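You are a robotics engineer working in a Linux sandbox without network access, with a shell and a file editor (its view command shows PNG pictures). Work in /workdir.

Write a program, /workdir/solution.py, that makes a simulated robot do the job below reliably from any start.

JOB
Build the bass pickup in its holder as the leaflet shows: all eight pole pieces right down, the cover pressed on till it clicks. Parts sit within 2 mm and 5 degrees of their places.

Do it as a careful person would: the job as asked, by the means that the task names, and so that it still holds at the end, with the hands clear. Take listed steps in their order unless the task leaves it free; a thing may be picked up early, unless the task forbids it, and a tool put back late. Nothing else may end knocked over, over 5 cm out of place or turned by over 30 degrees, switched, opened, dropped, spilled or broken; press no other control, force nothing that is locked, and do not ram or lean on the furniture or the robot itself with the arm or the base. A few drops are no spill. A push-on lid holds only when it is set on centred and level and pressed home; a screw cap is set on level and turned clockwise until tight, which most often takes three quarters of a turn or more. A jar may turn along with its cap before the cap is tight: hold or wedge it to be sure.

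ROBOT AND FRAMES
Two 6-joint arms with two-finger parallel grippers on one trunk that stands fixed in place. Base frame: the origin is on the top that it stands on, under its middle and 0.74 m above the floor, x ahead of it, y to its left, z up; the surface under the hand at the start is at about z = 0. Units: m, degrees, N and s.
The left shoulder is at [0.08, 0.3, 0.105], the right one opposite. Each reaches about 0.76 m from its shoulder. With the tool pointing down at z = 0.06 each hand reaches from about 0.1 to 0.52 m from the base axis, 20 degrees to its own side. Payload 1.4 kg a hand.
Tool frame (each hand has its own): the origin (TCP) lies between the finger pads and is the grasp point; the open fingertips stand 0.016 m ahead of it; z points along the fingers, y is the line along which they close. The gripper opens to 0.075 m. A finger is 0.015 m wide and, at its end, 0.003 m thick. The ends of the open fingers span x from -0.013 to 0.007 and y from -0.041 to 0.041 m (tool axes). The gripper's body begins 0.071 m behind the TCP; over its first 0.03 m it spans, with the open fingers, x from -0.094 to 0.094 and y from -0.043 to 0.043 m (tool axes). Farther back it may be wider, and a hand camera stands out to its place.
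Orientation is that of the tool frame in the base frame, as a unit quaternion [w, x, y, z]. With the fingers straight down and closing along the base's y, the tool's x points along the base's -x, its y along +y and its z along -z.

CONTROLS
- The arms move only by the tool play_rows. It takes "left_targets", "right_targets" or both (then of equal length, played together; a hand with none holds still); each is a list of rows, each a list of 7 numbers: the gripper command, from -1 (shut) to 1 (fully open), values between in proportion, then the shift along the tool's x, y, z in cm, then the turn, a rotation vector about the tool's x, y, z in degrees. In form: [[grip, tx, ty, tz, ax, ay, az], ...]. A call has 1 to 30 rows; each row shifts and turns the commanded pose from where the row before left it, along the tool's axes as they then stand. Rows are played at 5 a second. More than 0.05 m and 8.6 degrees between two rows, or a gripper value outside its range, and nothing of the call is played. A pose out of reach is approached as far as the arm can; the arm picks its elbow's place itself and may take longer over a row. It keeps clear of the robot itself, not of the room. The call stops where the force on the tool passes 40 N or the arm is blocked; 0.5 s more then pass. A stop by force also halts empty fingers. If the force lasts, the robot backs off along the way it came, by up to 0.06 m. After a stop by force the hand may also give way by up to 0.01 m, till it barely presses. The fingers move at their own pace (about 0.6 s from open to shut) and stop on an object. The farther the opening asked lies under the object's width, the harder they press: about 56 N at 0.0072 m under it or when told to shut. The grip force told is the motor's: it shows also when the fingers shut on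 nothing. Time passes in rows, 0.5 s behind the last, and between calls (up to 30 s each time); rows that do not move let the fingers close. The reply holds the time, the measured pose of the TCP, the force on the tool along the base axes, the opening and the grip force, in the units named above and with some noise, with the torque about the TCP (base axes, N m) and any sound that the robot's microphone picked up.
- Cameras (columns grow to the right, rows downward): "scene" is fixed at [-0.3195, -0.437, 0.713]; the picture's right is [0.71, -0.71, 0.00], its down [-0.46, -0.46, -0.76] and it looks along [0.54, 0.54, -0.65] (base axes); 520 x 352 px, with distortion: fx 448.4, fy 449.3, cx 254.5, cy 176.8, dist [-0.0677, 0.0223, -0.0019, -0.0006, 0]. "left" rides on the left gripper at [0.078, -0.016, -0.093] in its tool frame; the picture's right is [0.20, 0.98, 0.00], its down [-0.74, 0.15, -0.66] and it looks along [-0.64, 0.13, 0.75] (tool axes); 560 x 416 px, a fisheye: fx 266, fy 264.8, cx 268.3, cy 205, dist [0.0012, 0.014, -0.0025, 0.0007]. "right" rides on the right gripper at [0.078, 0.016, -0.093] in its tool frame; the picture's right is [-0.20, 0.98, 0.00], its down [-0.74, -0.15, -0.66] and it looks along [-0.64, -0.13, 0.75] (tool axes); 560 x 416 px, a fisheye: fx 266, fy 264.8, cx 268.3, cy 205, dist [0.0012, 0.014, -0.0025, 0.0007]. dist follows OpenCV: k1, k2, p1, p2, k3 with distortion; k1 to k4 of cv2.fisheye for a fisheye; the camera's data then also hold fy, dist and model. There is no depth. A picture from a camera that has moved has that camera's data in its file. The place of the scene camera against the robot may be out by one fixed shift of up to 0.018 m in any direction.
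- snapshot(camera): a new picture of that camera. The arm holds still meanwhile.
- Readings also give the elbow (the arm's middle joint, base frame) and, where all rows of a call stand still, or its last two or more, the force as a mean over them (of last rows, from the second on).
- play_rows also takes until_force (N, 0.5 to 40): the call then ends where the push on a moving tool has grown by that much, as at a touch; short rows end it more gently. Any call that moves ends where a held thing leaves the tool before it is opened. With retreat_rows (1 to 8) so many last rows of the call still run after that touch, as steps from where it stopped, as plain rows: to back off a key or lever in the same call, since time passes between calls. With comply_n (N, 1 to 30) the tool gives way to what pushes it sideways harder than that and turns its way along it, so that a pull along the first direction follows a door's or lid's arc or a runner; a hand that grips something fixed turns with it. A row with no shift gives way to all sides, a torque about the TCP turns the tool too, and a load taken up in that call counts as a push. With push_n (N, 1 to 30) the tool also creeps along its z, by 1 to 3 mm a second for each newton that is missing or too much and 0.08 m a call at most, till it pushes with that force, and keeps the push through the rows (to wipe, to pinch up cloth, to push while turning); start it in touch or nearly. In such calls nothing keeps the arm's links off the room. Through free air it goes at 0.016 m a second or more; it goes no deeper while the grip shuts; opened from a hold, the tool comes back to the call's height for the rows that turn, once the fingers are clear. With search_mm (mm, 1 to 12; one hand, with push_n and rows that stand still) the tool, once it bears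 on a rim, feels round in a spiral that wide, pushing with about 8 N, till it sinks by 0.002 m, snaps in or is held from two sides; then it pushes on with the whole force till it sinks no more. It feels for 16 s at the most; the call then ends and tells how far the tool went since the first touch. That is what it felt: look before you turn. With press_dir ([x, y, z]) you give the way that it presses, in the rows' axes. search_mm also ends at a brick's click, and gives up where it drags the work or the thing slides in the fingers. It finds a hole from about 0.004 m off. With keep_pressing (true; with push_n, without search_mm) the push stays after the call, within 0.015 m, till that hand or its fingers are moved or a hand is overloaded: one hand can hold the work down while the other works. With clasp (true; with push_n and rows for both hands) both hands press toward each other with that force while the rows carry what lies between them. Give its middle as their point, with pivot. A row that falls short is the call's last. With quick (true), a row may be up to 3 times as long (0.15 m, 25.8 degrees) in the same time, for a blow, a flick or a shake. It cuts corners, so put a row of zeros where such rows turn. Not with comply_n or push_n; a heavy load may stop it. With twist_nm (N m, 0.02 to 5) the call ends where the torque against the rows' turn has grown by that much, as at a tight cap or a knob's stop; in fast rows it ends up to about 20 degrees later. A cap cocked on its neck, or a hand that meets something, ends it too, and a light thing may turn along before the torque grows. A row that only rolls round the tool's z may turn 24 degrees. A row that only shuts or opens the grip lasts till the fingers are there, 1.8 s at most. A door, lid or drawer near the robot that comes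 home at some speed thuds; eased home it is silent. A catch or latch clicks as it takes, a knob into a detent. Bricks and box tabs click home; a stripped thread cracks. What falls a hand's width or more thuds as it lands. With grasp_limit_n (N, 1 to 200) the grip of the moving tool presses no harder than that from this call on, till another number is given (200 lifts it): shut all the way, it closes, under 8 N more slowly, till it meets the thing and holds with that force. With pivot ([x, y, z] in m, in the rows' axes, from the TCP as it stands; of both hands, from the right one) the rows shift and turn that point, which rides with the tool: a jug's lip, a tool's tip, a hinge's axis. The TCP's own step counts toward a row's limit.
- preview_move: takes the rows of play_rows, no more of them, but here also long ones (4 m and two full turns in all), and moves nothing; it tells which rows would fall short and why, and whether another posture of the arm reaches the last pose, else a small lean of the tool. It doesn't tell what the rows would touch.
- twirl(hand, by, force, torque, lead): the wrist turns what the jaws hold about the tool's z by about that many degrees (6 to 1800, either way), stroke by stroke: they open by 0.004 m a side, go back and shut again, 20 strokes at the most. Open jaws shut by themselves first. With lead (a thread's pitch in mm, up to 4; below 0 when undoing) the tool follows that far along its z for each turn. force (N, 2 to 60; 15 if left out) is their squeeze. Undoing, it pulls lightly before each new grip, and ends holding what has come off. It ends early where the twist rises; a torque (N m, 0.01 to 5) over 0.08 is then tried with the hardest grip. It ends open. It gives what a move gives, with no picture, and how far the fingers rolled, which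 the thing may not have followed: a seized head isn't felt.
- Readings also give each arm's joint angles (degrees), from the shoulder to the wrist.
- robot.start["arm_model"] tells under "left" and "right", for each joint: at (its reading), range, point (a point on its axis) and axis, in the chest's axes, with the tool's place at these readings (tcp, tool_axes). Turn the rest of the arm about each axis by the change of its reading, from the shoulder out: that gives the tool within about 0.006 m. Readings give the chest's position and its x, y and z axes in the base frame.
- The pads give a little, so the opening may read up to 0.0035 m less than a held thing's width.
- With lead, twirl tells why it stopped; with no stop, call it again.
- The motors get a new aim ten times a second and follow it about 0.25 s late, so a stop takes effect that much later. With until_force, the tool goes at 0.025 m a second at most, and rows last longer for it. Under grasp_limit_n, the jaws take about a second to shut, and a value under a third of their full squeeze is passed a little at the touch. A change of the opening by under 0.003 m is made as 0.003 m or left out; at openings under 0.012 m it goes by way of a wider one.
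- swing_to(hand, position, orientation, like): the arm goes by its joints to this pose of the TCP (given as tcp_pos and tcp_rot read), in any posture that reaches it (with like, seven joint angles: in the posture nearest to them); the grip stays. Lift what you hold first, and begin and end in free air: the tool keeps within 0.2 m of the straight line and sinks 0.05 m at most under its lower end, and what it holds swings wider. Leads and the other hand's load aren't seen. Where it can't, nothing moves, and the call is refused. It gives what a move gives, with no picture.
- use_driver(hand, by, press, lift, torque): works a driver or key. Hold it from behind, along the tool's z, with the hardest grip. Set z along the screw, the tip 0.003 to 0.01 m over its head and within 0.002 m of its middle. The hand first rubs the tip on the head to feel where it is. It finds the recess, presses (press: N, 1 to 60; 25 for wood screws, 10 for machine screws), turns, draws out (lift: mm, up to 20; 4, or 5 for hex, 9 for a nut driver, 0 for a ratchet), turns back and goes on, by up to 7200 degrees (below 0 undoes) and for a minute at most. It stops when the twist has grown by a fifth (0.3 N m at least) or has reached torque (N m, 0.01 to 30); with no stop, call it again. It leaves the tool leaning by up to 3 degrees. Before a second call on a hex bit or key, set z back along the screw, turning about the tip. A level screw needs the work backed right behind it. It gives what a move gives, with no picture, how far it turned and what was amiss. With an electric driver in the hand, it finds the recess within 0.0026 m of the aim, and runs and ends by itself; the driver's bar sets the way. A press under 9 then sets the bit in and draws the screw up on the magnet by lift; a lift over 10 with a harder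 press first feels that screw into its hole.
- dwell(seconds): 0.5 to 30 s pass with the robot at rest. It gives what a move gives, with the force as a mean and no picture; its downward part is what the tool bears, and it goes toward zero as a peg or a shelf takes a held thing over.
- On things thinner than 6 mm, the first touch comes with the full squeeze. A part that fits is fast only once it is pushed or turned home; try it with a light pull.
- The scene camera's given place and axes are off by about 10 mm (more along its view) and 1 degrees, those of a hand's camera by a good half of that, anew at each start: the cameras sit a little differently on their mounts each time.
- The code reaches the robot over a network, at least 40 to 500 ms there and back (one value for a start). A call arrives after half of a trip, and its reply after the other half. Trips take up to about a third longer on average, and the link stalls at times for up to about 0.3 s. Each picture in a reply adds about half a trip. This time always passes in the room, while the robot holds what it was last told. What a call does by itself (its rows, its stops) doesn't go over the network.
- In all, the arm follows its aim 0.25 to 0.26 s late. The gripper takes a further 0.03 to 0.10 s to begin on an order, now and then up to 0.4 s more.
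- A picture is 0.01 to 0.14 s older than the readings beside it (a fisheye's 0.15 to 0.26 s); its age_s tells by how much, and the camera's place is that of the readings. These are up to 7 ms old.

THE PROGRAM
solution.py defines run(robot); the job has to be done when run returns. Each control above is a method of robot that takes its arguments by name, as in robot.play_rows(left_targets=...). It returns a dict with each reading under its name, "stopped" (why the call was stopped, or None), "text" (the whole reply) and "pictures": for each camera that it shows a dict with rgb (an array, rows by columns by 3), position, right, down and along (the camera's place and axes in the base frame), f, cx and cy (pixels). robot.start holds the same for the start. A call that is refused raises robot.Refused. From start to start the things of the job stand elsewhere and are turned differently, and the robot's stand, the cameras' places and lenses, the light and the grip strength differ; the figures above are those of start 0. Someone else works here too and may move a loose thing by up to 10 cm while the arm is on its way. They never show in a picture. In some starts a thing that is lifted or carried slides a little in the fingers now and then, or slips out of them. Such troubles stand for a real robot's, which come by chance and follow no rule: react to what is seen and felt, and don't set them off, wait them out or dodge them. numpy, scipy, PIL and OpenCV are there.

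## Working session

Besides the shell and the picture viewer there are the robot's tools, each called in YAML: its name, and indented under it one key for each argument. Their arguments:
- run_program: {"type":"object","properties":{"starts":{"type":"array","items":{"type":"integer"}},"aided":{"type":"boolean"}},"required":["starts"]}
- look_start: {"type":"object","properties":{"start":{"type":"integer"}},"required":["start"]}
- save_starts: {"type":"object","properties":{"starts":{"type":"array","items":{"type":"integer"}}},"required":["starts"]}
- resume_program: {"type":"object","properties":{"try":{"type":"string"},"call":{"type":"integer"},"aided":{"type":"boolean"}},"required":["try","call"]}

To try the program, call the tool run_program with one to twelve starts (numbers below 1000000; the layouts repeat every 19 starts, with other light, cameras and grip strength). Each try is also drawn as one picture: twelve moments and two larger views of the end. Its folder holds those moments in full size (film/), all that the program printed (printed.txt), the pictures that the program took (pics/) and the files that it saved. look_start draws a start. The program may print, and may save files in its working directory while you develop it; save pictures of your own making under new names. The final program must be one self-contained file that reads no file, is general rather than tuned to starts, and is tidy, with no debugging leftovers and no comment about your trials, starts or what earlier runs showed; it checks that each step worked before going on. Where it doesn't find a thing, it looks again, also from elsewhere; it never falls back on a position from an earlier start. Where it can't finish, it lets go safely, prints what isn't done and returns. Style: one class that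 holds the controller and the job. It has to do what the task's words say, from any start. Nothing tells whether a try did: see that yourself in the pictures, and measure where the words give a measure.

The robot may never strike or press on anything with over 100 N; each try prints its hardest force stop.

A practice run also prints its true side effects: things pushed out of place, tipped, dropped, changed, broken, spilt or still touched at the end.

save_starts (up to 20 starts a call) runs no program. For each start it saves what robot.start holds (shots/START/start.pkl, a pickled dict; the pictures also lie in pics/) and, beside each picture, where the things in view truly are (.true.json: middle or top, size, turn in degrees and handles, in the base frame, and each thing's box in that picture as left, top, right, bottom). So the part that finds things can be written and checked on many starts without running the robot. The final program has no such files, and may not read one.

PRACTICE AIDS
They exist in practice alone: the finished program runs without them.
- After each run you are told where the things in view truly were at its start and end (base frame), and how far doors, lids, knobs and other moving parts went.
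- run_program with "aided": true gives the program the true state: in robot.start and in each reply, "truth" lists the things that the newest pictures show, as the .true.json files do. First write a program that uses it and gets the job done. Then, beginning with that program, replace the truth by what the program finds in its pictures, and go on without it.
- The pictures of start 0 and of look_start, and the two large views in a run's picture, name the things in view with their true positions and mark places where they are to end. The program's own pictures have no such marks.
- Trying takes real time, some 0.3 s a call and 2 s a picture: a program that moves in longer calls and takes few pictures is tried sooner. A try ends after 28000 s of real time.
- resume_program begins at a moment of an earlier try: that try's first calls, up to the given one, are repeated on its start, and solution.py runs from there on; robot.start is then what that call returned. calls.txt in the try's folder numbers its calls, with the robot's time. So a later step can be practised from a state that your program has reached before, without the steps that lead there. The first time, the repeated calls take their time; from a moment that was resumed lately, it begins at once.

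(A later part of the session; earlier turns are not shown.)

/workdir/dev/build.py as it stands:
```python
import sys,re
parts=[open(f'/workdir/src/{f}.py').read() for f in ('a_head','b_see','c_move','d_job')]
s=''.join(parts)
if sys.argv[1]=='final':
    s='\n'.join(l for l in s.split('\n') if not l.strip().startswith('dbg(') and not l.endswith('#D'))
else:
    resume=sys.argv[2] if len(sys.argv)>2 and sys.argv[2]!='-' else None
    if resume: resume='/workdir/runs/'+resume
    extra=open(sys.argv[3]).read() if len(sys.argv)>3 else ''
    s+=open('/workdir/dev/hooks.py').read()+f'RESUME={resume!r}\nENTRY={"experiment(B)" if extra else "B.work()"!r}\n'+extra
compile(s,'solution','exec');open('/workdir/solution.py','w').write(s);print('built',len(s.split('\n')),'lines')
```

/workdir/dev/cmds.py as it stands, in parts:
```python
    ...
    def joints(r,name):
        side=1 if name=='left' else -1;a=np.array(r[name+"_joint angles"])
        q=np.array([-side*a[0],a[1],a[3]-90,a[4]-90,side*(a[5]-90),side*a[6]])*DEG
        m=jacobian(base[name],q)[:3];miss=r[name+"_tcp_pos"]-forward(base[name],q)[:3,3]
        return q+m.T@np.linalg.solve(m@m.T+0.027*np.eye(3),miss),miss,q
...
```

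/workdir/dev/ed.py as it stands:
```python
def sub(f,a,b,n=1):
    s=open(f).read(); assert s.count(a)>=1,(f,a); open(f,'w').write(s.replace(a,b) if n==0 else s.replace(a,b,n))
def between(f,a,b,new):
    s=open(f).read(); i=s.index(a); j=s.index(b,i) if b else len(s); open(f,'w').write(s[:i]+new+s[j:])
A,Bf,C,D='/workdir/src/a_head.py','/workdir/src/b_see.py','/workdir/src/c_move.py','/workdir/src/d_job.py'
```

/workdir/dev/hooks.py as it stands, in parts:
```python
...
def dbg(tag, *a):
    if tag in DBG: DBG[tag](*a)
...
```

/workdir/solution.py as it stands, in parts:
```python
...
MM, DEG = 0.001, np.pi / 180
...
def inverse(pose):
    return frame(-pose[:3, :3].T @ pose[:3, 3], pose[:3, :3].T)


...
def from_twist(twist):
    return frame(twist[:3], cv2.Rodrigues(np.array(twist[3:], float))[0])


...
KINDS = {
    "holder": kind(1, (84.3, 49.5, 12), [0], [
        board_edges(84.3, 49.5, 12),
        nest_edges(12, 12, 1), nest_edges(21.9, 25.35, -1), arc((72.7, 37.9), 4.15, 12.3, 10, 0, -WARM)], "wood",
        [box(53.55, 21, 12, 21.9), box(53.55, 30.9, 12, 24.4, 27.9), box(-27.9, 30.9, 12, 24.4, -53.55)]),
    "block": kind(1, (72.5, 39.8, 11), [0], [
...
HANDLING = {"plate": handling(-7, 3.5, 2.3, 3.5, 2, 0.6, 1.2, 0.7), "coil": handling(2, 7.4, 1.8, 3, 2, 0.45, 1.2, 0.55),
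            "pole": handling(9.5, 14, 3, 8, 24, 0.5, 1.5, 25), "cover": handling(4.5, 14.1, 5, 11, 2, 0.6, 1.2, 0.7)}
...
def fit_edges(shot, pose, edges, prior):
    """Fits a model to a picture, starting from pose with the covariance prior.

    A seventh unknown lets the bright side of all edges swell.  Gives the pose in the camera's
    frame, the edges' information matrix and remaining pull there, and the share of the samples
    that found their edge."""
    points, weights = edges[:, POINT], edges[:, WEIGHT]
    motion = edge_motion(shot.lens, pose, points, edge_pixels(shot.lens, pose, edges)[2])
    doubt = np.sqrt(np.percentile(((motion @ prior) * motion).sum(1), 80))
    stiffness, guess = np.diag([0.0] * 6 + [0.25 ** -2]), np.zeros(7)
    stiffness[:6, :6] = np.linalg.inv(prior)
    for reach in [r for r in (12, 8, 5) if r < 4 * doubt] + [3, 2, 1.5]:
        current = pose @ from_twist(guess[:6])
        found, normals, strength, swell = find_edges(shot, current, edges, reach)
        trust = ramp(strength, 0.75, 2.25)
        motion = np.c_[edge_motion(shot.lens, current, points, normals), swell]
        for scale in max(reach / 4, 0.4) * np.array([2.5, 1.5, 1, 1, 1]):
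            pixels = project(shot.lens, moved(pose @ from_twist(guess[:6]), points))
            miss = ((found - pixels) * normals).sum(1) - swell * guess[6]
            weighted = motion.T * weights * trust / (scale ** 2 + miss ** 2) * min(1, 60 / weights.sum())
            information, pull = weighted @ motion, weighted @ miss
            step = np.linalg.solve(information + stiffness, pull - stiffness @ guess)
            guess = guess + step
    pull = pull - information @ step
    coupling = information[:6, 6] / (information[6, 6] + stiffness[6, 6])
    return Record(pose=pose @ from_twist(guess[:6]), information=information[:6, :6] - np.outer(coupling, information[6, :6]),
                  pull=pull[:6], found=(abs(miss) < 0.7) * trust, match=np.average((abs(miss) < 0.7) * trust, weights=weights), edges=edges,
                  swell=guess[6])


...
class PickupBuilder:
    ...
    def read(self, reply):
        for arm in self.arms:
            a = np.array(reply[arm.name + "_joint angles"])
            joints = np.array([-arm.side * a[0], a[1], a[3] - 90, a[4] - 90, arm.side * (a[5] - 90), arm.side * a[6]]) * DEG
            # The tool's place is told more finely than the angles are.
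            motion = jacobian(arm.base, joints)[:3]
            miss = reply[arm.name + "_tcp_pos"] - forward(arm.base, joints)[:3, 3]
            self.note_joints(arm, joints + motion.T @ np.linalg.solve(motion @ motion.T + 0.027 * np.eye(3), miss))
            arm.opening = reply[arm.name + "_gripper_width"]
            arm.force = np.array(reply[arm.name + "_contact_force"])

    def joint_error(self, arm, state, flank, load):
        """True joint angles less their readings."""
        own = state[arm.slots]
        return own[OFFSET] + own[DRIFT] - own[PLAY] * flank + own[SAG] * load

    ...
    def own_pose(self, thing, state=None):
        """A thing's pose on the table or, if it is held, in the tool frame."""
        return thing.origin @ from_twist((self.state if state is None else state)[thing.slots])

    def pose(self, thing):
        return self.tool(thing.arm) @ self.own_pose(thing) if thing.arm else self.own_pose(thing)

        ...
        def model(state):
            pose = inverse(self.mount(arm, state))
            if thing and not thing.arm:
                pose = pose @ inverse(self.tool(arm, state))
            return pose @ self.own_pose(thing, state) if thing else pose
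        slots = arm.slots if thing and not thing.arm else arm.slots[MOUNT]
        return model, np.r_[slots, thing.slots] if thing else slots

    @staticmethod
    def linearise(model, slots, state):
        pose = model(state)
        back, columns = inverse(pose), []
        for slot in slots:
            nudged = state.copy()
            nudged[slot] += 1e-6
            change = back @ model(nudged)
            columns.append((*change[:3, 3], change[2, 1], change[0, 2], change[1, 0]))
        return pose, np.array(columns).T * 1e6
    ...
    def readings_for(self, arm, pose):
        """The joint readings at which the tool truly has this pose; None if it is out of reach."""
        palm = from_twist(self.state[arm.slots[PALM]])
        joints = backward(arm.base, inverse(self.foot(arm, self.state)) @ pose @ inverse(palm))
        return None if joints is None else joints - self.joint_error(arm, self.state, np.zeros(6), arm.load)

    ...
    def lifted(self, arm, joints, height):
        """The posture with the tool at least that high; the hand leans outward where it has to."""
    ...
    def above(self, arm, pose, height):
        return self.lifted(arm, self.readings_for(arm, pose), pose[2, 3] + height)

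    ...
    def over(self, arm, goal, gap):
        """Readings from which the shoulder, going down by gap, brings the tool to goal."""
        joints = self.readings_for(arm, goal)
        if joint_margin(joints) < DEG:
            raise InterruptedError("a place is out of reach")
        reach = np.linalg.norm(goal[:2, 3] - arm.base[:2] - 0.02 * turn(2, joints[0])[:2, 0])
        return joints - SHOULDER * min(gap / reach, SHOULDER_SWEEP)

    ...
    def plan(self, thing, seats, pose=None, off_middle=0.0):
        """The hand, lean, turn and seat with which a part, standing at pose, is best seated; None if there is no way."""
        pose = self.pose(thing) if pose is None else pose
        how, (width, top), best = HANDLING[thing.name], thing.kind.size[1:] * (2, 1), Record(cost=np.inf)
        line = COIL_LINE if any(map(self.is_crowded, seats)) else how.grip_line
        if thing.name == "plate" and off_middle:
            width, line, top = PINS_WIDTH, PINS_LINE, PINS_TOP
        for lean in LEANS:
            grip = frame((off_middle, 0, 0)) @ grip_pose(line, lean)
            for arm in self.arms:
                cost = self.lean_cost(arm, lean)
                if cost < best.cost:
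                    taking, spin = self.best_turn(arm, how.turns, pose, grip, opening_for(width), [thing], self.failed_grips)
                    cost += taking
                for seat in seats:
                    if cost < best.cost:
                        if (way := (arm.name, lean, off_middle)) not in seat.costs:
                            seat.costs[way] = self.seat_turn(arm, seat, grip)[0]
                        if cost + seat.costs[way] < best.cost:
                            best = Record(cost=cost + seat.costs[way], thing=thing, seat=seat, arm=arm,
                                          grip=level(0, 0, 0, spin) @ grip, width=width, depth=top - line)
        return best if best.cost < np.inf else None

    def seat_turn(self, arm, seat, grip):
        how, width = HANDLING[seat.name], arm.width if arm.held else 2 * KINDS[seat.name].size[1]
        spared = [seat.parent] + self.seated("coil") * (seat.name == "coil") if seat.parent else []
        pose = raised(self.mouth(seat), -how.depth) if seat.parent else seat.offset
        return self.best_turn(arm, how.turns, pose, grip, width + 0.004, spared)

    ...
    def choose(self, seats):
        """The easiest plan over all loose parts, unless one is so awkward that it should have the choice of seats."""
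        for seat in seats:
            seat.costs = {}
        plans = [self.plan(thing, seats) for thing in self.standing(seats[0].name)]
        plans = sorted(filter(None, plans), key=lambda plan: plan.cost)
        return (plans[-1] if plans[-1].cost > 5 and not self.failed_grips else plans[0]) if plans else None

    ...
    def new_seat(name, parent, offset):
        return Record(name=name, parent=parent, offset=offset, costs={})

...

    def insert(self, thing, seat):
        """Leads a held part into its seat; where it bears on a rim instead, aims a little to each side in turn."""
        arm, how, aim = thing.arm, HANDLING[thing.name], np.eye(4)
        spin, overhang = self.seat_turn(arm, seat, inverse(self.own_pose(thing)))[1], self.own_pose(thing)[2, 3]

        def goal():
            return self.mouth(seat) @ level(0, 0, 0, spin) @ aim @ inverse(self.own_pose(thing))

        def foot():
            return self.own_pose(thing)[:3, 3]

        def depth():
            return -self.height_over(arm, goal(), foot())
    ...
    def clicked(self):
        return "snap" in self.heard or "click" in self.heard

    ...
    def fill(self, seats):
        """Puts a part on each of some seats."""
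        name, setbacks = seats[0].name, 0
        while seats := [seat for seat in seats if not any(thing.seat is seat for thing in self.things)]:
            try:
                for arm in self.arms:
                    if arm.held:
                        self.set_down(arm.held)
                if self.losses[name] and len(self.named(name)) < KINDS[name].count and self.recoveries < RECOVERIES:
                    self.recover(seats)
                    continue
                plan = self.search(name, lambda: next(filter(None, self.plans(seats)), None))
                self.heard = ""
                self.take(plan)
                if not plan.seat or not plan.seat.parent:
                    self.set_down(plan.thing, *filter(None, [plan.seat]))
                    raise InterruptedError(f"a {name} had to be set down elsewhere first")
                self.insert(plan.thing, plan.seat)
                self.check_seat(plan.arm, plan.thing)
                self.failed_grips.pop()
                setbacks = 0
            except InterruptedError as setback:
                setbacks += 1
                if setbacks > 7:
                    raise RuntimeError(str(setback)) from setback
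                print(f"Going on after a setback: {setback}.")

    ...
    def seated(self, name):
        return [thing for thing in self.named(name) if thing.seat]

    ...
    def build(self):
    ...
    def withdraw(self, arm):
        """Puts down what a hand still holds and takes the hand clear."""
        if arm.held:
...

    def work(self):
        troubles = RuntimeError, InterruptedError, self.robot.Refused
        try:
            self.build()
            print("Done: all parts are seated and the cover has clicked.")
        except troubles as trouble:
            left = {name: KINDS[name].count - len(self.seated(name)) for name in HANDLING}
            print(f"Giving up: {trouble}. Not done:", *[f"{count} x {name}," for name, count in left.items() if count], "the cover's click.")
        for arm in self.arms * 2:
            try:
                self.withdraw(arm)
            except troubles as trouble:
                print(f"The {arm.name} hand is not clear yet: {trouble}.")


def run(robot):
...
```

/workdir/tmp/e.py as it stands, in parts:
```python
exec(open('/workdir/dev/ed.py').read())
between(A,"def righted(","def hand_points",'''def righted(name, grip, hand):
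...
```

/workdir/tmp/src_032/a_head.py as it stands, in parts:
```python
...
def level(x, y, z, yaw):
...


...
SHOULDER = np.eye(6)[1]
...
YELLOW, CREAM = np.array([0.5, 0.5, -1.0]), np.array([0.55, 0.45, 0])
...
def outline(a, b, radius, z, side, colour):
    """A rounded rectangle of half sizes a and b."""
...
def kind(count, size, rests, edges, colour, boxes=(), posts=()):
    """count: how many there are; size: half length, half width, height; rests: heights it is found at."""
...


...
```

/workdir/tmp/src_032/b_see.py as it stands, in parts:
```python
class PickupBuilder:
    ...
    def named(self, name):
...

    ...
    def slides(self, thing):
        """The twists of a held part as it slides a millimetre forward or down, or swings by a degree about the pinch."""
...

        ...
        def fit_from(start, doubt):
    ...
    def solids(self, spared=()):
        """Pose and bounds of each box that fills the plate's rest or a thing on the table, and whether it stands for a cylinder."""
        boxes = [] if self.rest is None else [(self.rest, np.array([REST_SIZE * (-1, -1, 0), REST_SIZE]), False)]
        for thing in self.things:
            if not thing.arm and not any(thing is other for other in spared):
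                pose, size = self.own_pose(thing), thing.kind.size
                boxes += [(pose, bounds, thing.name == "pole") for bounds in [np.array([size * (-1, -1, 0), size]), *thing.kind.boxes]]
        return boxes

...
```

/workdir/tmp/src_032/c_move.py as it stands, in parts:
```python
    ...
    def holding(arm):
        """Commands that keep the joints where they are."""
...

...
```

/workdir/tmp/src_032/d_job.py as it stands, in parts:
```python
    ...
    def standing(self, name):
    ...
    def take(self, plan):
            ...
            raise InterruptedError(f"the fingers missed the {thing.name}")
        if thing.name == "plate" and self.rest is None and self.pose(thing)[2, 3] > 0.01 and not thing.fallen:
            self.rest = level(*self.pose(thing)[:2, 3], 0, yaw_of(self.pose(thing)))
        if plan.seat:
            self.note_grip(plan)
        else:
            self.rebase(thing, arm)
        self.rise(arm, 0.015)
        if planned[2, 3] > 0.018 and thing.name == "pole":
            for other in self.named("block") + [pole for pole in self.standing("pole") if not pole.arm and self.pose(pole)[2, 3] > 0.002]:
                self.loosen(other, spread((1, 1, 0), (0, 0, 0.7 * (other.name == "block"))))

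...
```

```bash
cd /workdir; python3 - <<'E'
exec(open('/workdir/dev/ed.py').read())
sub(A,'''    return Record(pose=pose @ from_twist(guess[:6]), information=information[:6, :6] - np.outer(coupling, information[6, :6]),
                  pull=pull[:6], found=(abs(miss) < 0.7) * trust, match=np.average((abs(miss) < 0.7) * trust, weights=weights), edges=edges,
                  swell=guess[6])''','''    found = (abs(miss) < 0.7) * trust
    return Record(pose=pose @ from_twist(guess[:6]), information=information[:6, :6] - np.outer(coupling, information[6, :6]),
                  pull=pull[:6], edges=edges, found=found, match=np.average(found, weights=weights))''')
sub(Bf,'''_contact_force"])\n''','''_contact_force"])  #D\n''')
for f,names in ((Bf,('joint_error','foot','sample')),(C,('lifted',))):
    for n in names: sub(f,'    def %s(self, '%n,'    @staticmethod\n    def %s('%n)
sub(C,'self.lifted(arm, self.readings_for(arm, pose), pose[2, 3] + height)','self.lifted(arm, self.over(arm, pose, 0), pose[2, 3] + height)')
sub(D,'''                        if (way := (arm.name, lean, off_middle)) not in seat.costs:
                            seat.costs[way] = self.seat_turn(arm, seat, grip)[0]
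                        if cost + seat.costs[way] < best.cost:
                            best = Record(cost=cost + seat.costs[way], thing=thing, seat=seat, arm=arm,
''','''                        if (way := (arm.name, lean, off_middle)) not in seat.ways:
                            seat.ways[way] = self.seat_turn(arm, seat, grip)
                        seating, seat_spin = seat.ways[way]
                        if cost + seating < best.cost:
                            best = Record(cost=cost + seating, thing=thing, seat=seat, seat_spin=seat_spin, arm=arm,
''')
sub(D,'seat.costs = {}','seat.ways = {}'); sub(D,'offset=offset, costs={})','offset=offset, ways={})')
sub(D,'''    def insert(self, thing, seat):''','''    def insert(self, plan):''')
sub(D,'''        arm, how, aim = thing.arm, HANDLING[thing.name], np.eye(4)
        spin, overhang = self.seat_turn(arm, seat, inverse(self.own_pose(thing)))[1], self.own_pose(thing)[2, 3]
''','''        thing, seat, arm, how = plan.thing, plan.seat, plan.arm, HANDLING[plan.thing.name]
        cost, spin = self.seat_turn(arm, seat, inverse(self.own_pose(thing)))
        spin, aim, overhang = spin if cost < np.inf else plan.seat_spin, np.eye(4), self.own_pose(thing)[2, 3]
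        dbg('say', 'seat turn', cost, spin / DEG, plan.seat_spin / DEG)
''')
sub(D,'self.insert(plan.thing, plan.seat)','self.insert(plan)')
between(D,'    def work(self):','\n\ndef run','''    def work(self):
        try:
            self.build()
            print("Done: all parts are seated and the cover has clicked.")
        except Exception as trouble:      # whatever it is, the hands still have to let go and get clear
            dbg('say', 'GIVE UP', repr(trouble), __import__('traceback').format_exc() * (type(trouble) is not RuntimeError))
            missing = {name: KINDS[name].count - len(self.seated(name)) for name in HANDLING}
            parts = [f"{count} x {name}" for name, count in missing.items() if count]
            print(f"Giving up: {trouble}. Not done:", ", ".join(parts + ["the cover's click."]))
        for arm in self.arms * 2:
            try:
                self.withdraw(arm)
            except (RuntimeError, InterruptedError, self.robot.Refused) as trouble:
                print(f"The {arm.name} hand is not clear yet: {trouble}.")
''')
E
python3 dev/build.py final; python3 dev/lint.py; awk 'length>132{print NR": "$0}' solution.py
```

```text
built 1976 lines
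unused method __init__
unused global run
attrs never read set()
undefined set()
lines 1976 long [(987, 139), (1459, 139), (1578, 138), (1694, 138)]
[]
285:         outline(48.85, 26.55, 4.9, 2.6, -1, YELLOW), *[doubtful(outline(48.85, 26.55, 4.9, z, 1, YELLOW)) for z in (0, 2.6)]], "brass",
987:             best = max((fit_from(pose @ from_twist(slide @ self.slides(thing)), doubt) for slide in slides), key=lambda other: other.match)
1147:                 boxes += [(pose, bounds, thing.name == "pole") for bounds in [np.array([size * (-1, -1, 0), size]), *thing.kind.boxes]]
1459:         return [np.where(SHOULDER, command, self.holding(arm)) for command in np.linspace(arm.joints[1] + 0.8 * lead, angle + lead, count)]
1578:         spots = [level(x, y, 0, yaw) for x in np.arange(0.16, 0.41, 0.04) for y in np.arange(-0.32, 0.33, 0.04) for yaw in (0, np.pi / 2)]
1694:             for other in self.named("block") + [pole for pole in self.standing("pole") if not pole.arm and self.pose(pole)[2, 3] > 0.002]:
```

```bash
cd /workdir; python3 - <<'E'
exec(open('/workdir/dev/ed.py').read())
sub(A,'''        outline(48.85, 26.55, 4.9, 2.6, -1, YELLOW), *[doubtful''','''        outline(48.85, 26.55, 4.9, 2.6, -1, YELLOW),
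        *[doubtful''')
sub(Bf,'''            best = max((fit_from(pose @ from_twist(slide @ self.slides(thing)), doubt) for slide in slides), key=lambda other: other.match)
''','''            fits = (fit_from(pose @ from_twist(slide @ self.slides(thing)), doubt) for slide in slides)
            best = max(fits, key=lambda other: other.match)
''')
sub(Bf,'''                pose, size = self.own_pose(thing), thing.kind.size
                boxes += [(pose, bounds, thing.name == "pole") for bounds in [np.array([size * (-1, -1, 0), size]), *thing.kind.boxes]]
''','''                pose, body = self.own_pose(thing), thing.kind.size * [(-1, -1, 0), (1, 1, 1)]
                boxes += [(pose, bounds, thing.name == "pole") for bounds in [body, *thing.kind.boxes]]
''')
sub(C,'''        return [np.where(SHOULDER, command, self.holding(arm)) for command in np.linspace(arm.joints[1] + 0.8 * lead, angle + lead, count)]
''','''        commands = np.linspace(arm.joints[1] + 0.8 * lead, angle + lead, count)
        return [np.where(SHOULDER, command, self.holding(arm)) for command in commands]
''')
sub(D,'''        spots = [level(x, y, 0, yaw) for x in np.arange(0.16, 0.41, 0.04) for y in np.arange(-0.32, 0.33, 0.04) for yaw in (0, np.pi / 2)]
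        spots.sort(key=lambda spot: np.linalg.norm(spot[:2, 3] - (0.25, 0)))
''','''        grid = product(np.arange(0.16, 0.41, 0.04), np.arange(-0.32, 0.33, 0.04), [0], (0, np.pi / 2))
        spots = sorted((level(*place) for place in grid), key=lambda spot: np.linalg.norm(spot[:2, 3] - (0.25, 0)))
''')
sub(D,'''        if planned[2, 3] > 0.018 and thing.name == "pole":
            for other in self.named("block") + [pole for pole in self.standing("pole") if not pole.arm and self.pose(pole)[2, 3] > 0.002]:
''','''        if planned[2, 3] > 0.018 and thing.name == "pole":      # drawing it out may have shifted the block
            in_block = [pole for pole in self.standing("pole") if not pole.arm and self.pose(pole)[2, 3] > 0.002]
            for other in self.named("block") + in_block:
''')
E
python3 dev/build.py final; python3 dev/lint.py; python3 dev/build.py dev
```

```text
built 1980 lines
unused method __init__
unused global run
attrs never read set()
undefined set()
lines 1980 long []
[]
built 2111 lines
```

run_program:
  starts: [112,113,114,115,116,117,118,119,131,132,136,137]
  aided: true

```text
start 112: the program ran to its end; ended at 609 s after 292 calls; force stops 0; side effects: none; picture: runs/034_start112/film.png
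truly, at the start (base frame, m): pickup baseplate middle [0.319, 0.36, 0.023], turned -124.0 degrees; pickup coil middle [0.411, 0.143, 0.007], turned -28.0 degrees; pickup coil middle [0.447, 0.209, 0.007], turned -6.0 degrees; pole piece middle [0.377, -0.082, 0.011], turned -171.0 degrees; pole piece middle [0.42, -0.122, 0.011], turned 153.0 degrees; pickup cover middle [0.444, 0.0, 0.009], turned -62.0 degrees; plate rest middle [0.319, 0.36, 0.009], turned -124.0 degrees; leaflet middle [0.618, 0.158, 0.133], turned -88.0 degrees; pole block middle [0.273, -0.091, 0.006], turned -85.0 degrees
truly, at the end (base frame, m): pickup baseplate middle [0.312, 0.125, 0.027], turned 90.0 degrees; pole piece middle [0.3, 0.154, 0.036], turned 28.0 degrees; pole piece middle [0.3, 0.097, 0.036], turned 153.0 degrees; pole piece middle [0.3, 0.116, 0.036], turned 146.0 degrees; pole piece middle [0.324, 0.154, 0.036], turned -143.0 degrees; pole piece middle [0.324, 0.116, 0.036], turned -38.0 degrees; pole piece middle [0.324, 0.135, 0.036], turned -124.0 degrees; pole piece middle [0.324, 0.097, 0.036], turned -149.0 degrees; pole piece middle [0.3, 0.135, 0.036], turned -93.0 degrees; pickup cover middle [0.312, 0.125, 0.034], turned -90.0 degrees; plate rest middle [0.32, 0.36, 0.009], turned -124.0 degrees; pole block middle [0.274, -0.091, 0.006], turned -86.0 degrees
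Done: all parts are seated and the cover has clicked.

start 113: the program ran to its end; ended at 692 s after 297 calls; force stops 0; side effects: none; picture: runs/034_start113/film.png
truly, at the start (base frame, m): pickup baseplate middle [0.166, 0.064, 0.023], turned -110.0 degrees; pickup coil middle [0.425, -0.012, 0.007], turned 169.0 degrees; pickup coil middle [0.391, 0.101, 0.007], turned 73.0 degrees; pole piece middle [0.153, -0.171, 0.011], turned 7.0 degrees; pole piece middle [0.177, -0.243, 0.011], turned -168.0 degrees; pole piece middle [0.115, -0.216, 0.011], turned -27.0 degrees; pole piece middle [0.205, -0.393, 0.011], turned -25.0 degrees; pole piece middle [0.319, -0.226, 0.015], turned -90.0 degrees; pole piece middle [0.319, -0.262, 0.015], turned -90.0 degrees; pole piece middle [0.319, -0.298, 0.015], turned -90.0 degrees; pole piece middle [0.417, -0.362, 0.011], turned 16.0 degrees; pickup cover middle [0.428, -0.256, 0.009], turned -12.0 degrees; pole block middle [0.297, -0.28, 0.006], turned -90.0 degrees; leaflet middle [0.599, -0.14, 0.133], turned -89.0 degrees; plate rest middle [0.166, 0.064, 0.009], turned -110.0 degrees
truly, at the end (base frame, m): pickup baseplate middle [0.312, -0.075, 0.027], turned -90.0 degrees; pickup coil middle [0.3, -0.075, 0.032], turned -90.0 degrees; pickup coil middle [0.324, -0.075, 0.032], turned 90.0 degrees; pole piece middle [0.3, -0.104, 0.036], turned -7.0 degrees; pole piece middle [0.3, -0.085, 0.036], turned -78.0 degrees; pole piece middle [0.324, -0.047, 0.036], turned -39.0 degrees; pole piece middle [0.3, -0.047, 0.036], turned 18.0 degrees; pole piece middle [0.324, -0.085, 0.036], turned -103.0 degrees; pole piece middle [0.324, -0.066, 0.036], turned -102.0 degrees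; pickup cover middle [0.312, -0.075, 0.034], turned 90.0 degrees; pole block middle [0.301, -0.28, 0.006], turned -91.0 degrees; plate rest middle [0.166, 0.064, 0.009], turned -110.0 degrees; leaflet middle [0.599, -0.14, 0.133], turned -89.0 degrees
Going on after a setback: an arm was held off its course.
Going on after a setback: a move was cut short.
Done: all parts are seated and the cover has clicked.

start 114: the program ran to its end; ended at 597 s after 259 calls; force stops 0; side effects: none; picture: runs/034_start114/film.png
truly, at the start (base frame, m): pickup baseplate middle [0.235, 0.295, 0.023], turned -91.0 degrees; pickup coil middle [0.364, 0.169, 0.007], turned 85.0 degrees; pickup coil middle [0.108, 0.126, 0.007], turned -102.0 degrees; pole piece middle [0.193, -0.04, 0.011], turned 88.0 degrees; pole piece middle [0.168, -0.002, 0.011], turned -46.0 degrees; pole piece middle [0.207, -0.166, 0.015], turned -88.0 degrees; pole piece middle [0.097, -0.164, 0.011], turned 66.0 degrees; pole piece middle [0.372, 0.062, 0.011], turned 72.0 degrees; pole piece middle [0.25, -0.128, 0.015], turned -88.0 degrees; pole piece middle [0.355, -0.028, 0.011], turned 70.0 degrees; pole piece middle [0.253, -0.2, 0.015], turned -88.0 degrees; pickup cover middle [0.361, -0.147, 0.009], turned -93.0 degrees; plate rest middle [0.235, 0.295, 0.009], turned -91.0 degrees; pole block middle [0.229, -0.147, 0.006], turned -88.0 degrees; leaflet middle [0.515, -0.021, 0.133], turned -88.0 degrees
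truly, at the end (base frame, m): pickup baseplate middle [0.262, 0.075, 0.027], turned -90.0 degrees; pickup coil middle [0.274, 0.075, 0.032], turned 90.0 degrees; pickup coil middle [0.25, 0.075, 0.032], turned -90.0 degrees; pole piece middle [0.25, 0.065, 0.036], turned 146.0 degrees; pole piece middle [0.25, 0.103, 0.036], turned 11.0 degrees; pole piece middle [0.274, 0.084, 0.036], turned -30.0 degrees; pole piece middle [0.274, 0.046, 0.036], turned 34.0 degrees; pole piece middle [0.25, 0.046, 0.036], turned 78.0 degrees; pole piece middle [0.274, 0.065, 0.036], turned -31.0 degrees; pole piece middle [0.25, 0.084, 0.036], turned 56.0 degrees; pickup cover middle [0.262, 0.075, 0.034], turned -90.0 degrees; plate rest middle [0.235, 0.295, 0.009], turned -91.0 degrees; pole block middle [0.231, -0.142, 0.006], turned -88.0 degrees
Done: all parts are seated and the cover has clicked.

start 115: the program ran to its end; ended at 632 s after 303 calls; force stops 0; side effects: none; picture: runs/034_start115/film.png
truly, at the start (base frame, m): pickup baseplate middle [0.191, 0.207, 0.023], turned -102.0 degrees; pickup coil middle [0.397, 0.042, 0.007], turned -100.0 degrees; pickup coil middle [0.392, 0.258, 0.007], turned -175.0 degrees; pole piece middle [0.22, 0.082, 0.011], turned -113.0 degrees; pole piece middle [0.067, -0.026, 0.011], turned 3.0 degrees; pole piece middle [0.245, -0.145, 0.015], turned -79.0 degrees; pole piece middle [0.387, -0.259, 0.011], turned 53.0 degrees; pole piece middle [0.274, -0.065, 0.015], turned -79.0 degrees; pole piece middle [0.281, -0.101, 0.015], turned -79.0 degrees; pole piece middle [0.288, -0.136, 0.015], turned -79.0 degrees; pole piece middle [0.275, -0.252, 0.011], turned -150.0 degrees; pickup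 cover middle [0.415, -0.157, 0.009], turned -92.0 degrees; leaflet middle [0.605, 0.152, 0.133], turned -92.0 degrees; pole block middle [0.263, -0.123, 0.006], turned -79.0 degrees; plate rest middle [0.191, 0.207, 0.009], turned -102.0 degrees
truly, at the end (base frame, m): pickup baseplate middle [0.312, 0.075, 0.027], turned -90.0 degrees; pickup coil middle [0.324, 0.074, 0.032], turned -90.0 degrees; pickup coil middle [0.299, 0.074, 0.032], turned 90.0 degrees; pole piece middle [0.299, 0.102, 0.036], turned -56.0 degrees; pole piece middle [0.324, 0.084, 0.036], turned -101.0 degrees; pole piece middle [0.299, 0.084, 0.036], turned -46.0 degrees; pole piece middle [0.299, 0.065, 0.036], turned 137.0 degrees; pole piece middle [0.324, 0.103, 0.036], turned -14.0 degrees; pole piece middle [0.324, 0.065, 0.036], turned -36.0 degrees; pole piece middle [0.324, 0.046, 0.036], turned -141.0 degrees; pole piece middle [0.299, 0.046, 0.036], turned -133.0 degrees; pickup cover middle [0.312, 0.075, 0.034], turned -90.0 degrees; plate rest middle [0.19, 0.207, 0.009], turned -102.0 degrees; pole block middle [0.267, -0.121, 0.006], turned -78.0 degrees; leaflet middle [0.605, 0.152, 0.133], turned -92.0 degrees
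Going on after a setback: a part slipped out of the fingers.
Going on after a setback: the pole is gone.
Going on after a setback: the cover is gone.
Done: all parts are seated and the cover has clicked.

start 116: the program ran to its end; ended at 555 s after 240 calls; force stops 0; side effects: none; picture: runs/034_start116/film.png
truly, at the start (base frame, m): pickup baseplate middle [0.197, 0.218, 0.023], turned -112.0 degrees; pickup coil middle [0.4, 0.178, 0.007], turned -46.0 degrees; pickup coil middle [0.416, 0.016, 0.007], turned -92.0 degrees; pole piece middle [0.211, -0.093, 0.011], turned 28.0 degrees; pole piece middle [0.173, -0.027, 0.011], turned -35.0 degrees; pole piece middle [0.208, -0.207, 0.011], turned 153.0 degrees; pole piece middle [0.319, -0.319, 0.011], turned -43.0 degrees; pole piece middle [0.319, -0.126, 0.015], turned -90.0 degrees; pole piece middle [0.319, -0.162, 0.015], turned -90.0 degrees; pole piece middle [0.368, -0.23, 0.011], turned -91.0 degrees; pole piece middle [0.235, -0.174, 0.011], turned 82.0 degrees; pickup cover middle [0.418, -0.189, 0.009], turned -93.0 degrees; pole block middle [0.297, -0.18, 0.006], turned -90.0 degrees; plate rest middle [0.197, 0.218, 0.009], turned -112.0 degrees; leaflet middle [0.599, -0.06, 0.133], turned -81.0 degrees
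truly, at the end (base frame, m): pickup baseplate middle [0.312, 0.025, 0.027], turned -90.0 degrees; pickup coil middle [0.3, 0.024, 0.032], turned -90.0 degrees; pickup coil middle [0.324, 0.024, 0.032], turned -90.0 degrees; pole piece middle [0.3, 0.015, 0.036], turned 28.0 degrees; pole piece middle [0.3, 0.053, 0.036], turned 25.0 degrees; pole piece middle [0.324, -0.004, 0.036], turned 147.0 degrees; pole piece middle [0.299, -0.004, 0.036], turned -44.0 degrees; pole piece middle [0.324, 0.053, 0.036], turned -35.0 degrees; pole piece middle [0.324, 0.015, 0.036], turned -34.0 degrees; pole piece middle [0.324, 0.034, 0.036], turned -87.0 degrees; pole piece middle [0.3, 0.034, 0.036], turned 140.0 degrees; pickup cover middle [0.312, 0.025, 0.034], turned -90.0 degrees; plate rest middle [0.197, 0.218, 0.009], turned -112.0 degrees; pole block middle [0.299, -0.179, 0.006], turned -91.0 degrees
Done: all parts are seated and the cover has clicked.

start 117: the program ran to its end; ended at 661 s after 297 calls; force stops 0; side effects: none; picture: runs/034_start117/film.png
truly, at the start (base frame, m): pickup baseplate middle [0.184, 0.355, 0.023], turned -81.0 degrees; pickup coil middle [0.443, 0.218, 0.007], turned -90.0 degrees; pickup coil middle [0.181, 0.186, 0.007], turned 19.0 degrees; pole piece middle [0.299, 0.115, 0.011], turned -152.0 degrees; pole piece middle [0.187, 0.131, 0.011], turned 52.0 degrees; pole piece middle [0.223, 0.009, 0.011], turned -146.0 degrees; pole piece middle [0.087, 0.006, 0.011], turned -166.0 degrees; pole piece middle [0.227, 0.139, 0.011], turned 63.0 degrees; pole piece middle [0.319, 0.038, 0.015], turned -90.0 degrees; pole piece middle [0.46, 0.099, 0.011], turned -80.0 degrees; pole piece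 middle [0.319, -0.034, 0.015], turned -90.0 degrees; pickup cover middle [0.44, 0.001, 0.009], turned -109.0 degrees; leaflet middle [0.606, 0.161, 0.133], turned -89.0 degrees; plate rest middle [0.184, 0.355, 0.009], turned -81.0 degrees; pole block middle [0.297, 0.02, 0.006], turned -90.0 degrees
truly, at the end (base frame, m): pickup baseplate middle [0.312, 0.225, 0.027], turned 90.0 degrees; pole piece middle [0.3, 0.196, 0.036], turned -77.0 degrees; pole piece middle [0.3, 0.215, 0.036], turned 99.0 degrees; pole piece middle [0.3, 0.234, 0.036], turned -81.0 degrees; pole piece middle [0.324, 0.215, 0.036], turned -79.0 degrees; pole piece middle [0.3, 0.253, 0.036], turned 113.0 degrees; pole piece middle [0.324, 0.234, 0.036], turned -43.0 degrees; pole piece middle [0.324, 0.253, 0.036], turned -7.0 degrees; pole piece middle [0.324, 0.196, 0.036], turned -38.0 degrees; pickup cover middle [0.312, 0.225, 0.034], turned 90.0 degrees; plate rest middle [0.184, 0.355, 0.009], turned -81.0 degrees; pole block middle [0.298, 0.019, 0.006], turned -91.0 degrees; leaflet middle [0.606, 0.161, 0.133], turned -89.0 degrees
Done: all parts are seated and the cover has clicked.

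start 118: the program ran to its end; ended at 597 s after 286 calls; force stops 0; side effects: none; picture: runs/034_start118/film.png
truly, at the start (base frame, m): pickup baseplate middle [0.222, 0.286, 0.023], turned -77.0 degrees; pickup coil middle [0.237, 0.459, 0.007], turned -146.0 degrees; pickup coil middle [0.427, 0.184, 0.007], turned -26.0 degrees; pole piece middle [0.233, 0.01, 0.011], turned 36.0 degrees; pole piece middle [0.33, 0.013, 0.011], turned 47.0 degrees; pole piece middle [0.271, -0.114, 0.015], turned -104.0 degrees; pole piece middle [0.129, -0.147, 0.011], turned -74.0 degrees; pole piece middle [0.33, -0.055, 0.015], turned -104.0 degrees; pole piece middle [0.322, -0.09, 0.015], turned -104.0 degrees; pole piece middle [0.313, -0.125, 0.015], turned -104.0 degrees; pole piece middle [0.305, -0.16, 0.015], turned -104.0 degrees; pickup cover middle [0.409, -0.041, 0.009], turned -81.0 degrees; leaflet middle [0.602, 0.234, 0.133], turned -91.0 degrees; plate rest middle [0.222, 0.286, 0.009], turned -77.0 degrees; pole block middle [0.296, -0.102, 0.006], turned -104.0 degrees
truly, at the end (base frame, m): pickup baseplate middle [0.312, 0.125, 0.027], turned -90.0 degrees; pole piece middle [0.3, 0.154, 0.036], turned 104.0 degrees; pole piece middle [0.3, 0.116, 0.036], turned 103.0 degrees; pole piece middle [0.323, 0.116, 0.036], turned -26.0 degrees; pole piece middle [0.3, 0.097, 0.036], turned -89.0 degrees; pole piece middle [0.323, 0.154, 0.036], turned -39.0 degrees; pole piece middle [0.323, 0.097, 0.036], turned -103.0 degrees; pole piece middle [0.323, 0.135, 0.036], turned -105.0 degrees; pole piece middle [0.3, 0.135, 0.036], turned -55.0 degrees; pickup cover middle [0.312, 0.125, 0.034], turned -90.0 degrees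; plate rest middle [0.222, 0.285, 0.009], turned -77.0 degrees; pole block middle [0.297, -0.104, 0.006], turned -103.0 degrees; leaflet middle [0.602, 0.234, 0.133], turned -91.0 degrees
Done: all parts are seated and the cover has clicked.

start 119: the program ran to its end; ended at 707 s after 298 calls; force stops 0; side effects: none; picture: runs/034_start119/film.png
truly, at the start (base frame, m): pickup baseplate middle [0.299, 0.353, 0.023], turned -93.0 degrees; pickup coil middle [0.152, 0.275, 0.007], turned -107.0 degrees; pickup coil middle [0.422, 0.183, 0.007], turned -92.0 degrees; pole piece middle [0.133, -0.005, 0.011], turned 99.0 degrees; pole piece middle [0.271, -0.063, 0.015], turned -99.0 degrees; pole piece middle [0.181, -0.05, 0.011], turned 6.0 degrees; pole piece middle [0.115, -0.176, 0.011], turned 150.0 degrees; pole piece middle [0.32, -0.035, 0.015], turned -99.0 degrees; pole piece middle [0.315, -0.07, 0.015], turned -99.0 degrees; pole piece middle [0.309, -0.106, 0.015], turned -99.0 degrees; pole piece middle [0.303, -0.141, 0.015], turned -99.0 degrees; pickup cover middle [0.441, -0.077, 0.009], turned -85.0 degrees; plate rest middle [0.299, 0.353, 0.009], turned -93.0 degrees; pole block middle [0.29, -0.084, 0.006], turned -99.0 degrees; leaflet middle [0.602, 0.016, 0.133], turned -92.0 degrees
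truly, at the end (base frame, m): pickup baseplate middle [0.312, 0.125, 0.027], turned 90.0 degrees; pickup coil middle [0.323, 0.124, 0.032], turned 90.0 degrees; pickup coil middle [0.299, 0.124, 0.032], turned -90.0 degrees; pole piece middle [0.299, 0.153, 0.036], turned -180.0 degrees; pole piece middle [0.299, 0.134, 0.036], turned -113.0 degrees; pole piece middle [0.299, 0.114, 0.036], turned 77.0 degrees; pole piece middle [0.3, 0.096, 0.036], turned 136.0 degrees; pole piece middle [0.323, 0.153, 0.036], turned -54.0 degrees; pole piece middle [0.323, 0.115, 0.036], turned -58.0 degrees; pole piece middle [0.323, 0.134, 0.036], turned -36.0 degrees; pickup cover middle [0.312, 0.125, 0.034], turned -90.0 degrees; plate rest middle [0.299, 0.353, 0.009], turned -93.0 degrees; pole block middle [0.291, -0.087, 0.006], turned -99.0 degrees
Going on after a setback: a coil had to be set down elsewhere first.
Done: all parts are seated and the cover has clicked.

start 131: the program ran to its end; ended at 583 s after 291 calls; force stops 0; side effects: none; picture: runs/034_start131/film.png
truly, at the start (base frame, m): pickup baseplate middle [0.319, 0.36, 0.023], turned -124.0 degrees; pickup coil middle [0.411, 0.143, 0.007], turned -28.0 degrees; pickup coil middle [0.447, 0.209, 0.007], turned -6.0 degrees; pole piece middle [0.147, 0.02, 0.011], turned -32.0 degrees; pole piece middle [0.152, -0.077, 0.011], turned 79.0 degrees; pole piece middle [0.122, -0.045, 0.011], turned 74.0 degrees; pole piece middle [0.107, -0.156, 0.011], turned 174.0 degrees; pole piece middle [0.291, -0.035, 0.015], turned -85.0 degrees; pole piece middle [0.377, -0.082, 0.011], turned -171.0 degrees; pole piece middle [0.42, -0.122, 0.011], turned 153.0 degrees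; pole piece middle [0.179, -0.127, 0.011], turned -168.0 degrees; pickup cover middle [0.444, 0.0, 0.009], turned -62.0 degrees; plate rest middle [0.319, 0.36, 0.009], turned -124.0 degrees; leaflet middle [0.618, 0.158, 0.133], turned -88.0 degrees; pole block middle [0.273, -0.091, 0.006], turned -85.0 degrees
truly, at the end (base frame, m): pickup baseplate middle [0.312, 0.125, 0.027], turned 90.0 degrees; pole piece middle [0.299, 0.154, 0.036], turned 31.0 degrees; pole piece middle [0.299, 0.097, 0.036], turned 89.0 degrees; pole piece middle [0.299, 0.116, 0.036], turned 151.0 degrees; pole piece middle [0.323, 0.154, 0.036], turned -141.0 degrees; pole piece middle [0.323, 0.097, 0.036], turned -38.0 degrees; pole piece middle [0.323, 0.116, 0.036], turned -124.0 degrees; pole piece middle [0.323, 0.135, 0.036], turned -170.0 degrees; pole piece middle [0.299, 0.135, 0.036], turned -163.0 degrees; pickup cover middle [0.312, 0.125, 0.034], turned -90.0 degrees; plate rest middle [0.32, 0.36, 0.009], turned -124.0 degrees; pole block middle [0.273, -0.092, 0.006], turned -86.0 degrees
Going on after a setback: the coil is gone.
Done: all parts are seated and the cover has clicked.

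start 132: the program ran to its end; ended at 586 s after 274 calls; force stops 0; side effects: none; picture: runs/034_start132/film.png
truly, at the start (base frame, m): pickup baseplate middle [0.166, 0.064, 0.023], turned -110.0 degrees; pickup coil middle [0.425, -0.012, 0.007], turned 169.0 degrees; pickup coil middle [0.391, 0.101, 0.007], turned 73.0 degrees; pole piece middle [0.153, -0.171, 0.011], turned 7.0 degrees; pole piece middle [0.177, -0.243, 0.011], turned -168.0 degrees; pole piece middle [0.115, -0.216, 0.011], turned -27.0 degrees; pole piece middle [0.205, -0.393, 0.011], turned -25.0 degrees; pole piece middle [0.319, -0.226, 0.015], turned -90.0 degrees; pole piece middle [0.319, -0.262, 0.015], turned -90.0 degrees; pole piece middle [0.319, -0.298, 0.015], turned -90.0 degrees; pole piece middle [0.417, -0.362, 0.011], turned 16.0 degrees; pickup cover middle [0.428, -0.256, 0.009], turned -12.0 degrees; pole block middle [0.297, -0.28, 0.006], turned -90.0 degrees; leaflet middle [0.599, -0.14, 0.133], turned -89.0 degrees; plate rest middle [0.166, 0.064, 0.009], turned -110.0 degrees
truly, at the end (base frame, m): pickup baseplate middle [0.312, -0.075, 0.027], turned -90.0 degrees; pickup coil middle [0.324, -0.075, 0.032], turned -90.0 degrees; pickup coil middle [0.3, -0.075, 0.032], turned 90.0 degrees; pole piece middle [0.299, -0.066, 0.036], turned 7.0 degrees; pole piece middle [0.3, -0.085, 0.036], turned -94.0 degrees; pole piece middle [0.323, -0.047, 0.036], turned 73.0 degrees; pole piece middle [0.323, -0.085, 0.036], turned -105.0 degrees; pole piece middle [0.323, -0.066, 0.036], turned -101.0 degrees; pole piece middle [0.324, -0.104, 0.036], turned -93.0 degrees; pickup cover middle [0.312, -0.075, 0.034], turned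 90.0 degrees; pole block middle [0.301, -0.279, 0.006], turned -90.0 degrees; plate rest middle [0.166, 0.064, 0.009], turned -110.0 degrees; leaflet middle [0.599, -0.14, 0.133], turned -89.0 degrees
Going on after a setback: the plate is gone.
Done: all parts are seated and the cover has clicked.

start 136: the program ran to its end; ended at 692 s after 286 calls; force stops 0; side effects: none; picture: runs/034_start136/film.png
truly, at the start (base frame, m): pickup baseplate middle [0.184, 0.355, 0.023], turned -81.0 degrees; pickup coil middle [0.443, 0.218, 0.007], turned -90.0 degrees; pickup coil middle [0.181, 0.186, 0.007], turned 19.0 degrees; pole piece middle [0.299, 0.115, 0.011], turned -152.0 degrees; pole piece middle [0.187, 0.131, 0.011], turned 52.0 degrees; pole piece middle [0.223, 0.009, 0.011], turned -146.0 degrees; pole piece middle [0.087, 0.006, 0.011], turned -166.0 degrees; pole piece middle [0.227, 0.139, 0.011], turned 63.0 degrees; pole piece middle [0.319, 0.038, 0.015], turned -90.0 degrees; pole piece middle [0.46, 0.099, 0.011], turned -80.0 degrees; pole piece middle [0.319, -0.034, 0.015], turned -90.0 degrees; pickup cover middle [0.44, 0.001, 0.009], turned -109.0 degrees; leaflet middle [0.606, 0.161, 0.133], turned -89.0 degrees; plate rest middle [0.184, 0.355, 0.009], turned -81.0 degrees; pole block middle [0.297, 0.02, 0.006], turned -90.0 degrees
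truly, at the end (base frame, m): pickup baseplate middle [0.312, 0.225, 0.027], turned 90.0 degrees; pole piece middle [0.301, 0.234, 0.036], turned -75.0 degrees; pole piece middle [0.301, 0.215, 0.036], turned 100.0 degrees; pole piece middle [0.301, 0.196, 0.036], turned -76.0 degrees; pole piece middle [0.325, 0.215, 0.036], turned -84.0 degrees; pole piece middle [0.3, 0.253, 0.036], turned 99.0 degrees; pole piece middle [0.324, 0.234, 0.036], turned -46.0 degrees; pole piece middle [0.324, 0.253, 0.036], turned 14.0 degrees; pole piece middle [0.324, 0.196, 0.036], turned -40.0 degrees; pickup cover middle [0.312, 0.225, 0.034], turned 90.0 degrees; plate rest middle [0.184, 0.355, 0.009], turned -81.0 degrees; pole block middle [0.297, 0.018, 0.006], turned -90.0 degrees; leaflet middle [0.606, 0.161, 0.133], turned -89.0 degrees
Done: all parts are seated and the cover has clicked.

start 137: the program ran to its end; ended at 779 s after 317 calls; force stops 0; side effects: none; picture: runs/034_start137/film.png
truly, at the start (base frame, m): pickup baseplate middle [0.222, 0.286, 0.023], turned -77.0 degrees; pickup coil middle [0.237, 0.459, 0.007], turned -146.0 degrees; pickup coil middle [0.427, 0.184, 0.007], turned -26.0 degrees; pole piece middle [0.233, 0.01, 0.011], turned 36.0 degrees; pole piece middle [0.33, 0.013, 0.011], turned 47.0 degrees; pole piece middle [0.271, -0.114, 0.015], turned -104.0 degrees; pole piece middle [0.129, -0.147, 0.011], turned -74.0 degrees; pole piece middle [0.33, -0.055, 0.015], turned -104.0 degrees; pole piece middle [0.322, -0.09, 0.015], turned -104.0 degrees; pole piece middle [0.313, -0.125, 0.015], turned -104.0 degrees; pole piece middle [0.305, -0.16, 0.015], turned -104.0 degrees; pickup cover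 middle [0.409, -0.041, 0.009], turned -81.0 degrees; leaflet middle [0.602, 0.234, 0.133], turned -91.0 degrees; plate rest middle [0.222, 0.286, 0.009], turned -77.0 degrees; pole block middle [0.296, -0.102, 0.006], turned -104.0 degrees
truly, at the end (base frame, m): pickup baseplate middle [0.312, 0.125, 0.027], turned -90.0 degrees; pole piece middle [0.299, 0.154, 0.036], turned 102.0 degrees; pole piece middle [0.299, 0.116, 0.036], turned 105.0 degrees; pole piece middle [0.323, 0.154, 0.036], turned -47.0 degrees; pole piece middle [0.299, 0.097, 0.036], turned -70.0 degrees; pole piece middle [0.299, 0.135, 0.036], turned -50.0 degrees; pole piece middle [0.323, 0.116, 0.036], turned -42.0 degrees; pole piece middle [0.323, 0.097, 0.036], turned -40.0 degrees; pole piece middle [0.323, 0.135, 0.036], turned -104.0 degrees; pickup cover middle [0.312, 0.125, 0.034], turned -90.0 degrees; plate rest middle [0.211, 0.284, 0.009], turned -85.0 degrees; pole block middle [0.295, -0.105, 0.006], turned -104.0 degrees; leaflet middle [0.602, 0.234, 0.133], turned -91.0 degrees
Going on after a setback: a part slipped out of the fingers.
Going on after a setback: the plate is gone.
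Going on after a setback: a part slipped out of the fingers.
Going on after a setback: a pole had to be set down elsewhere first.
Done: all parts are seated and the cover has clicked.
```

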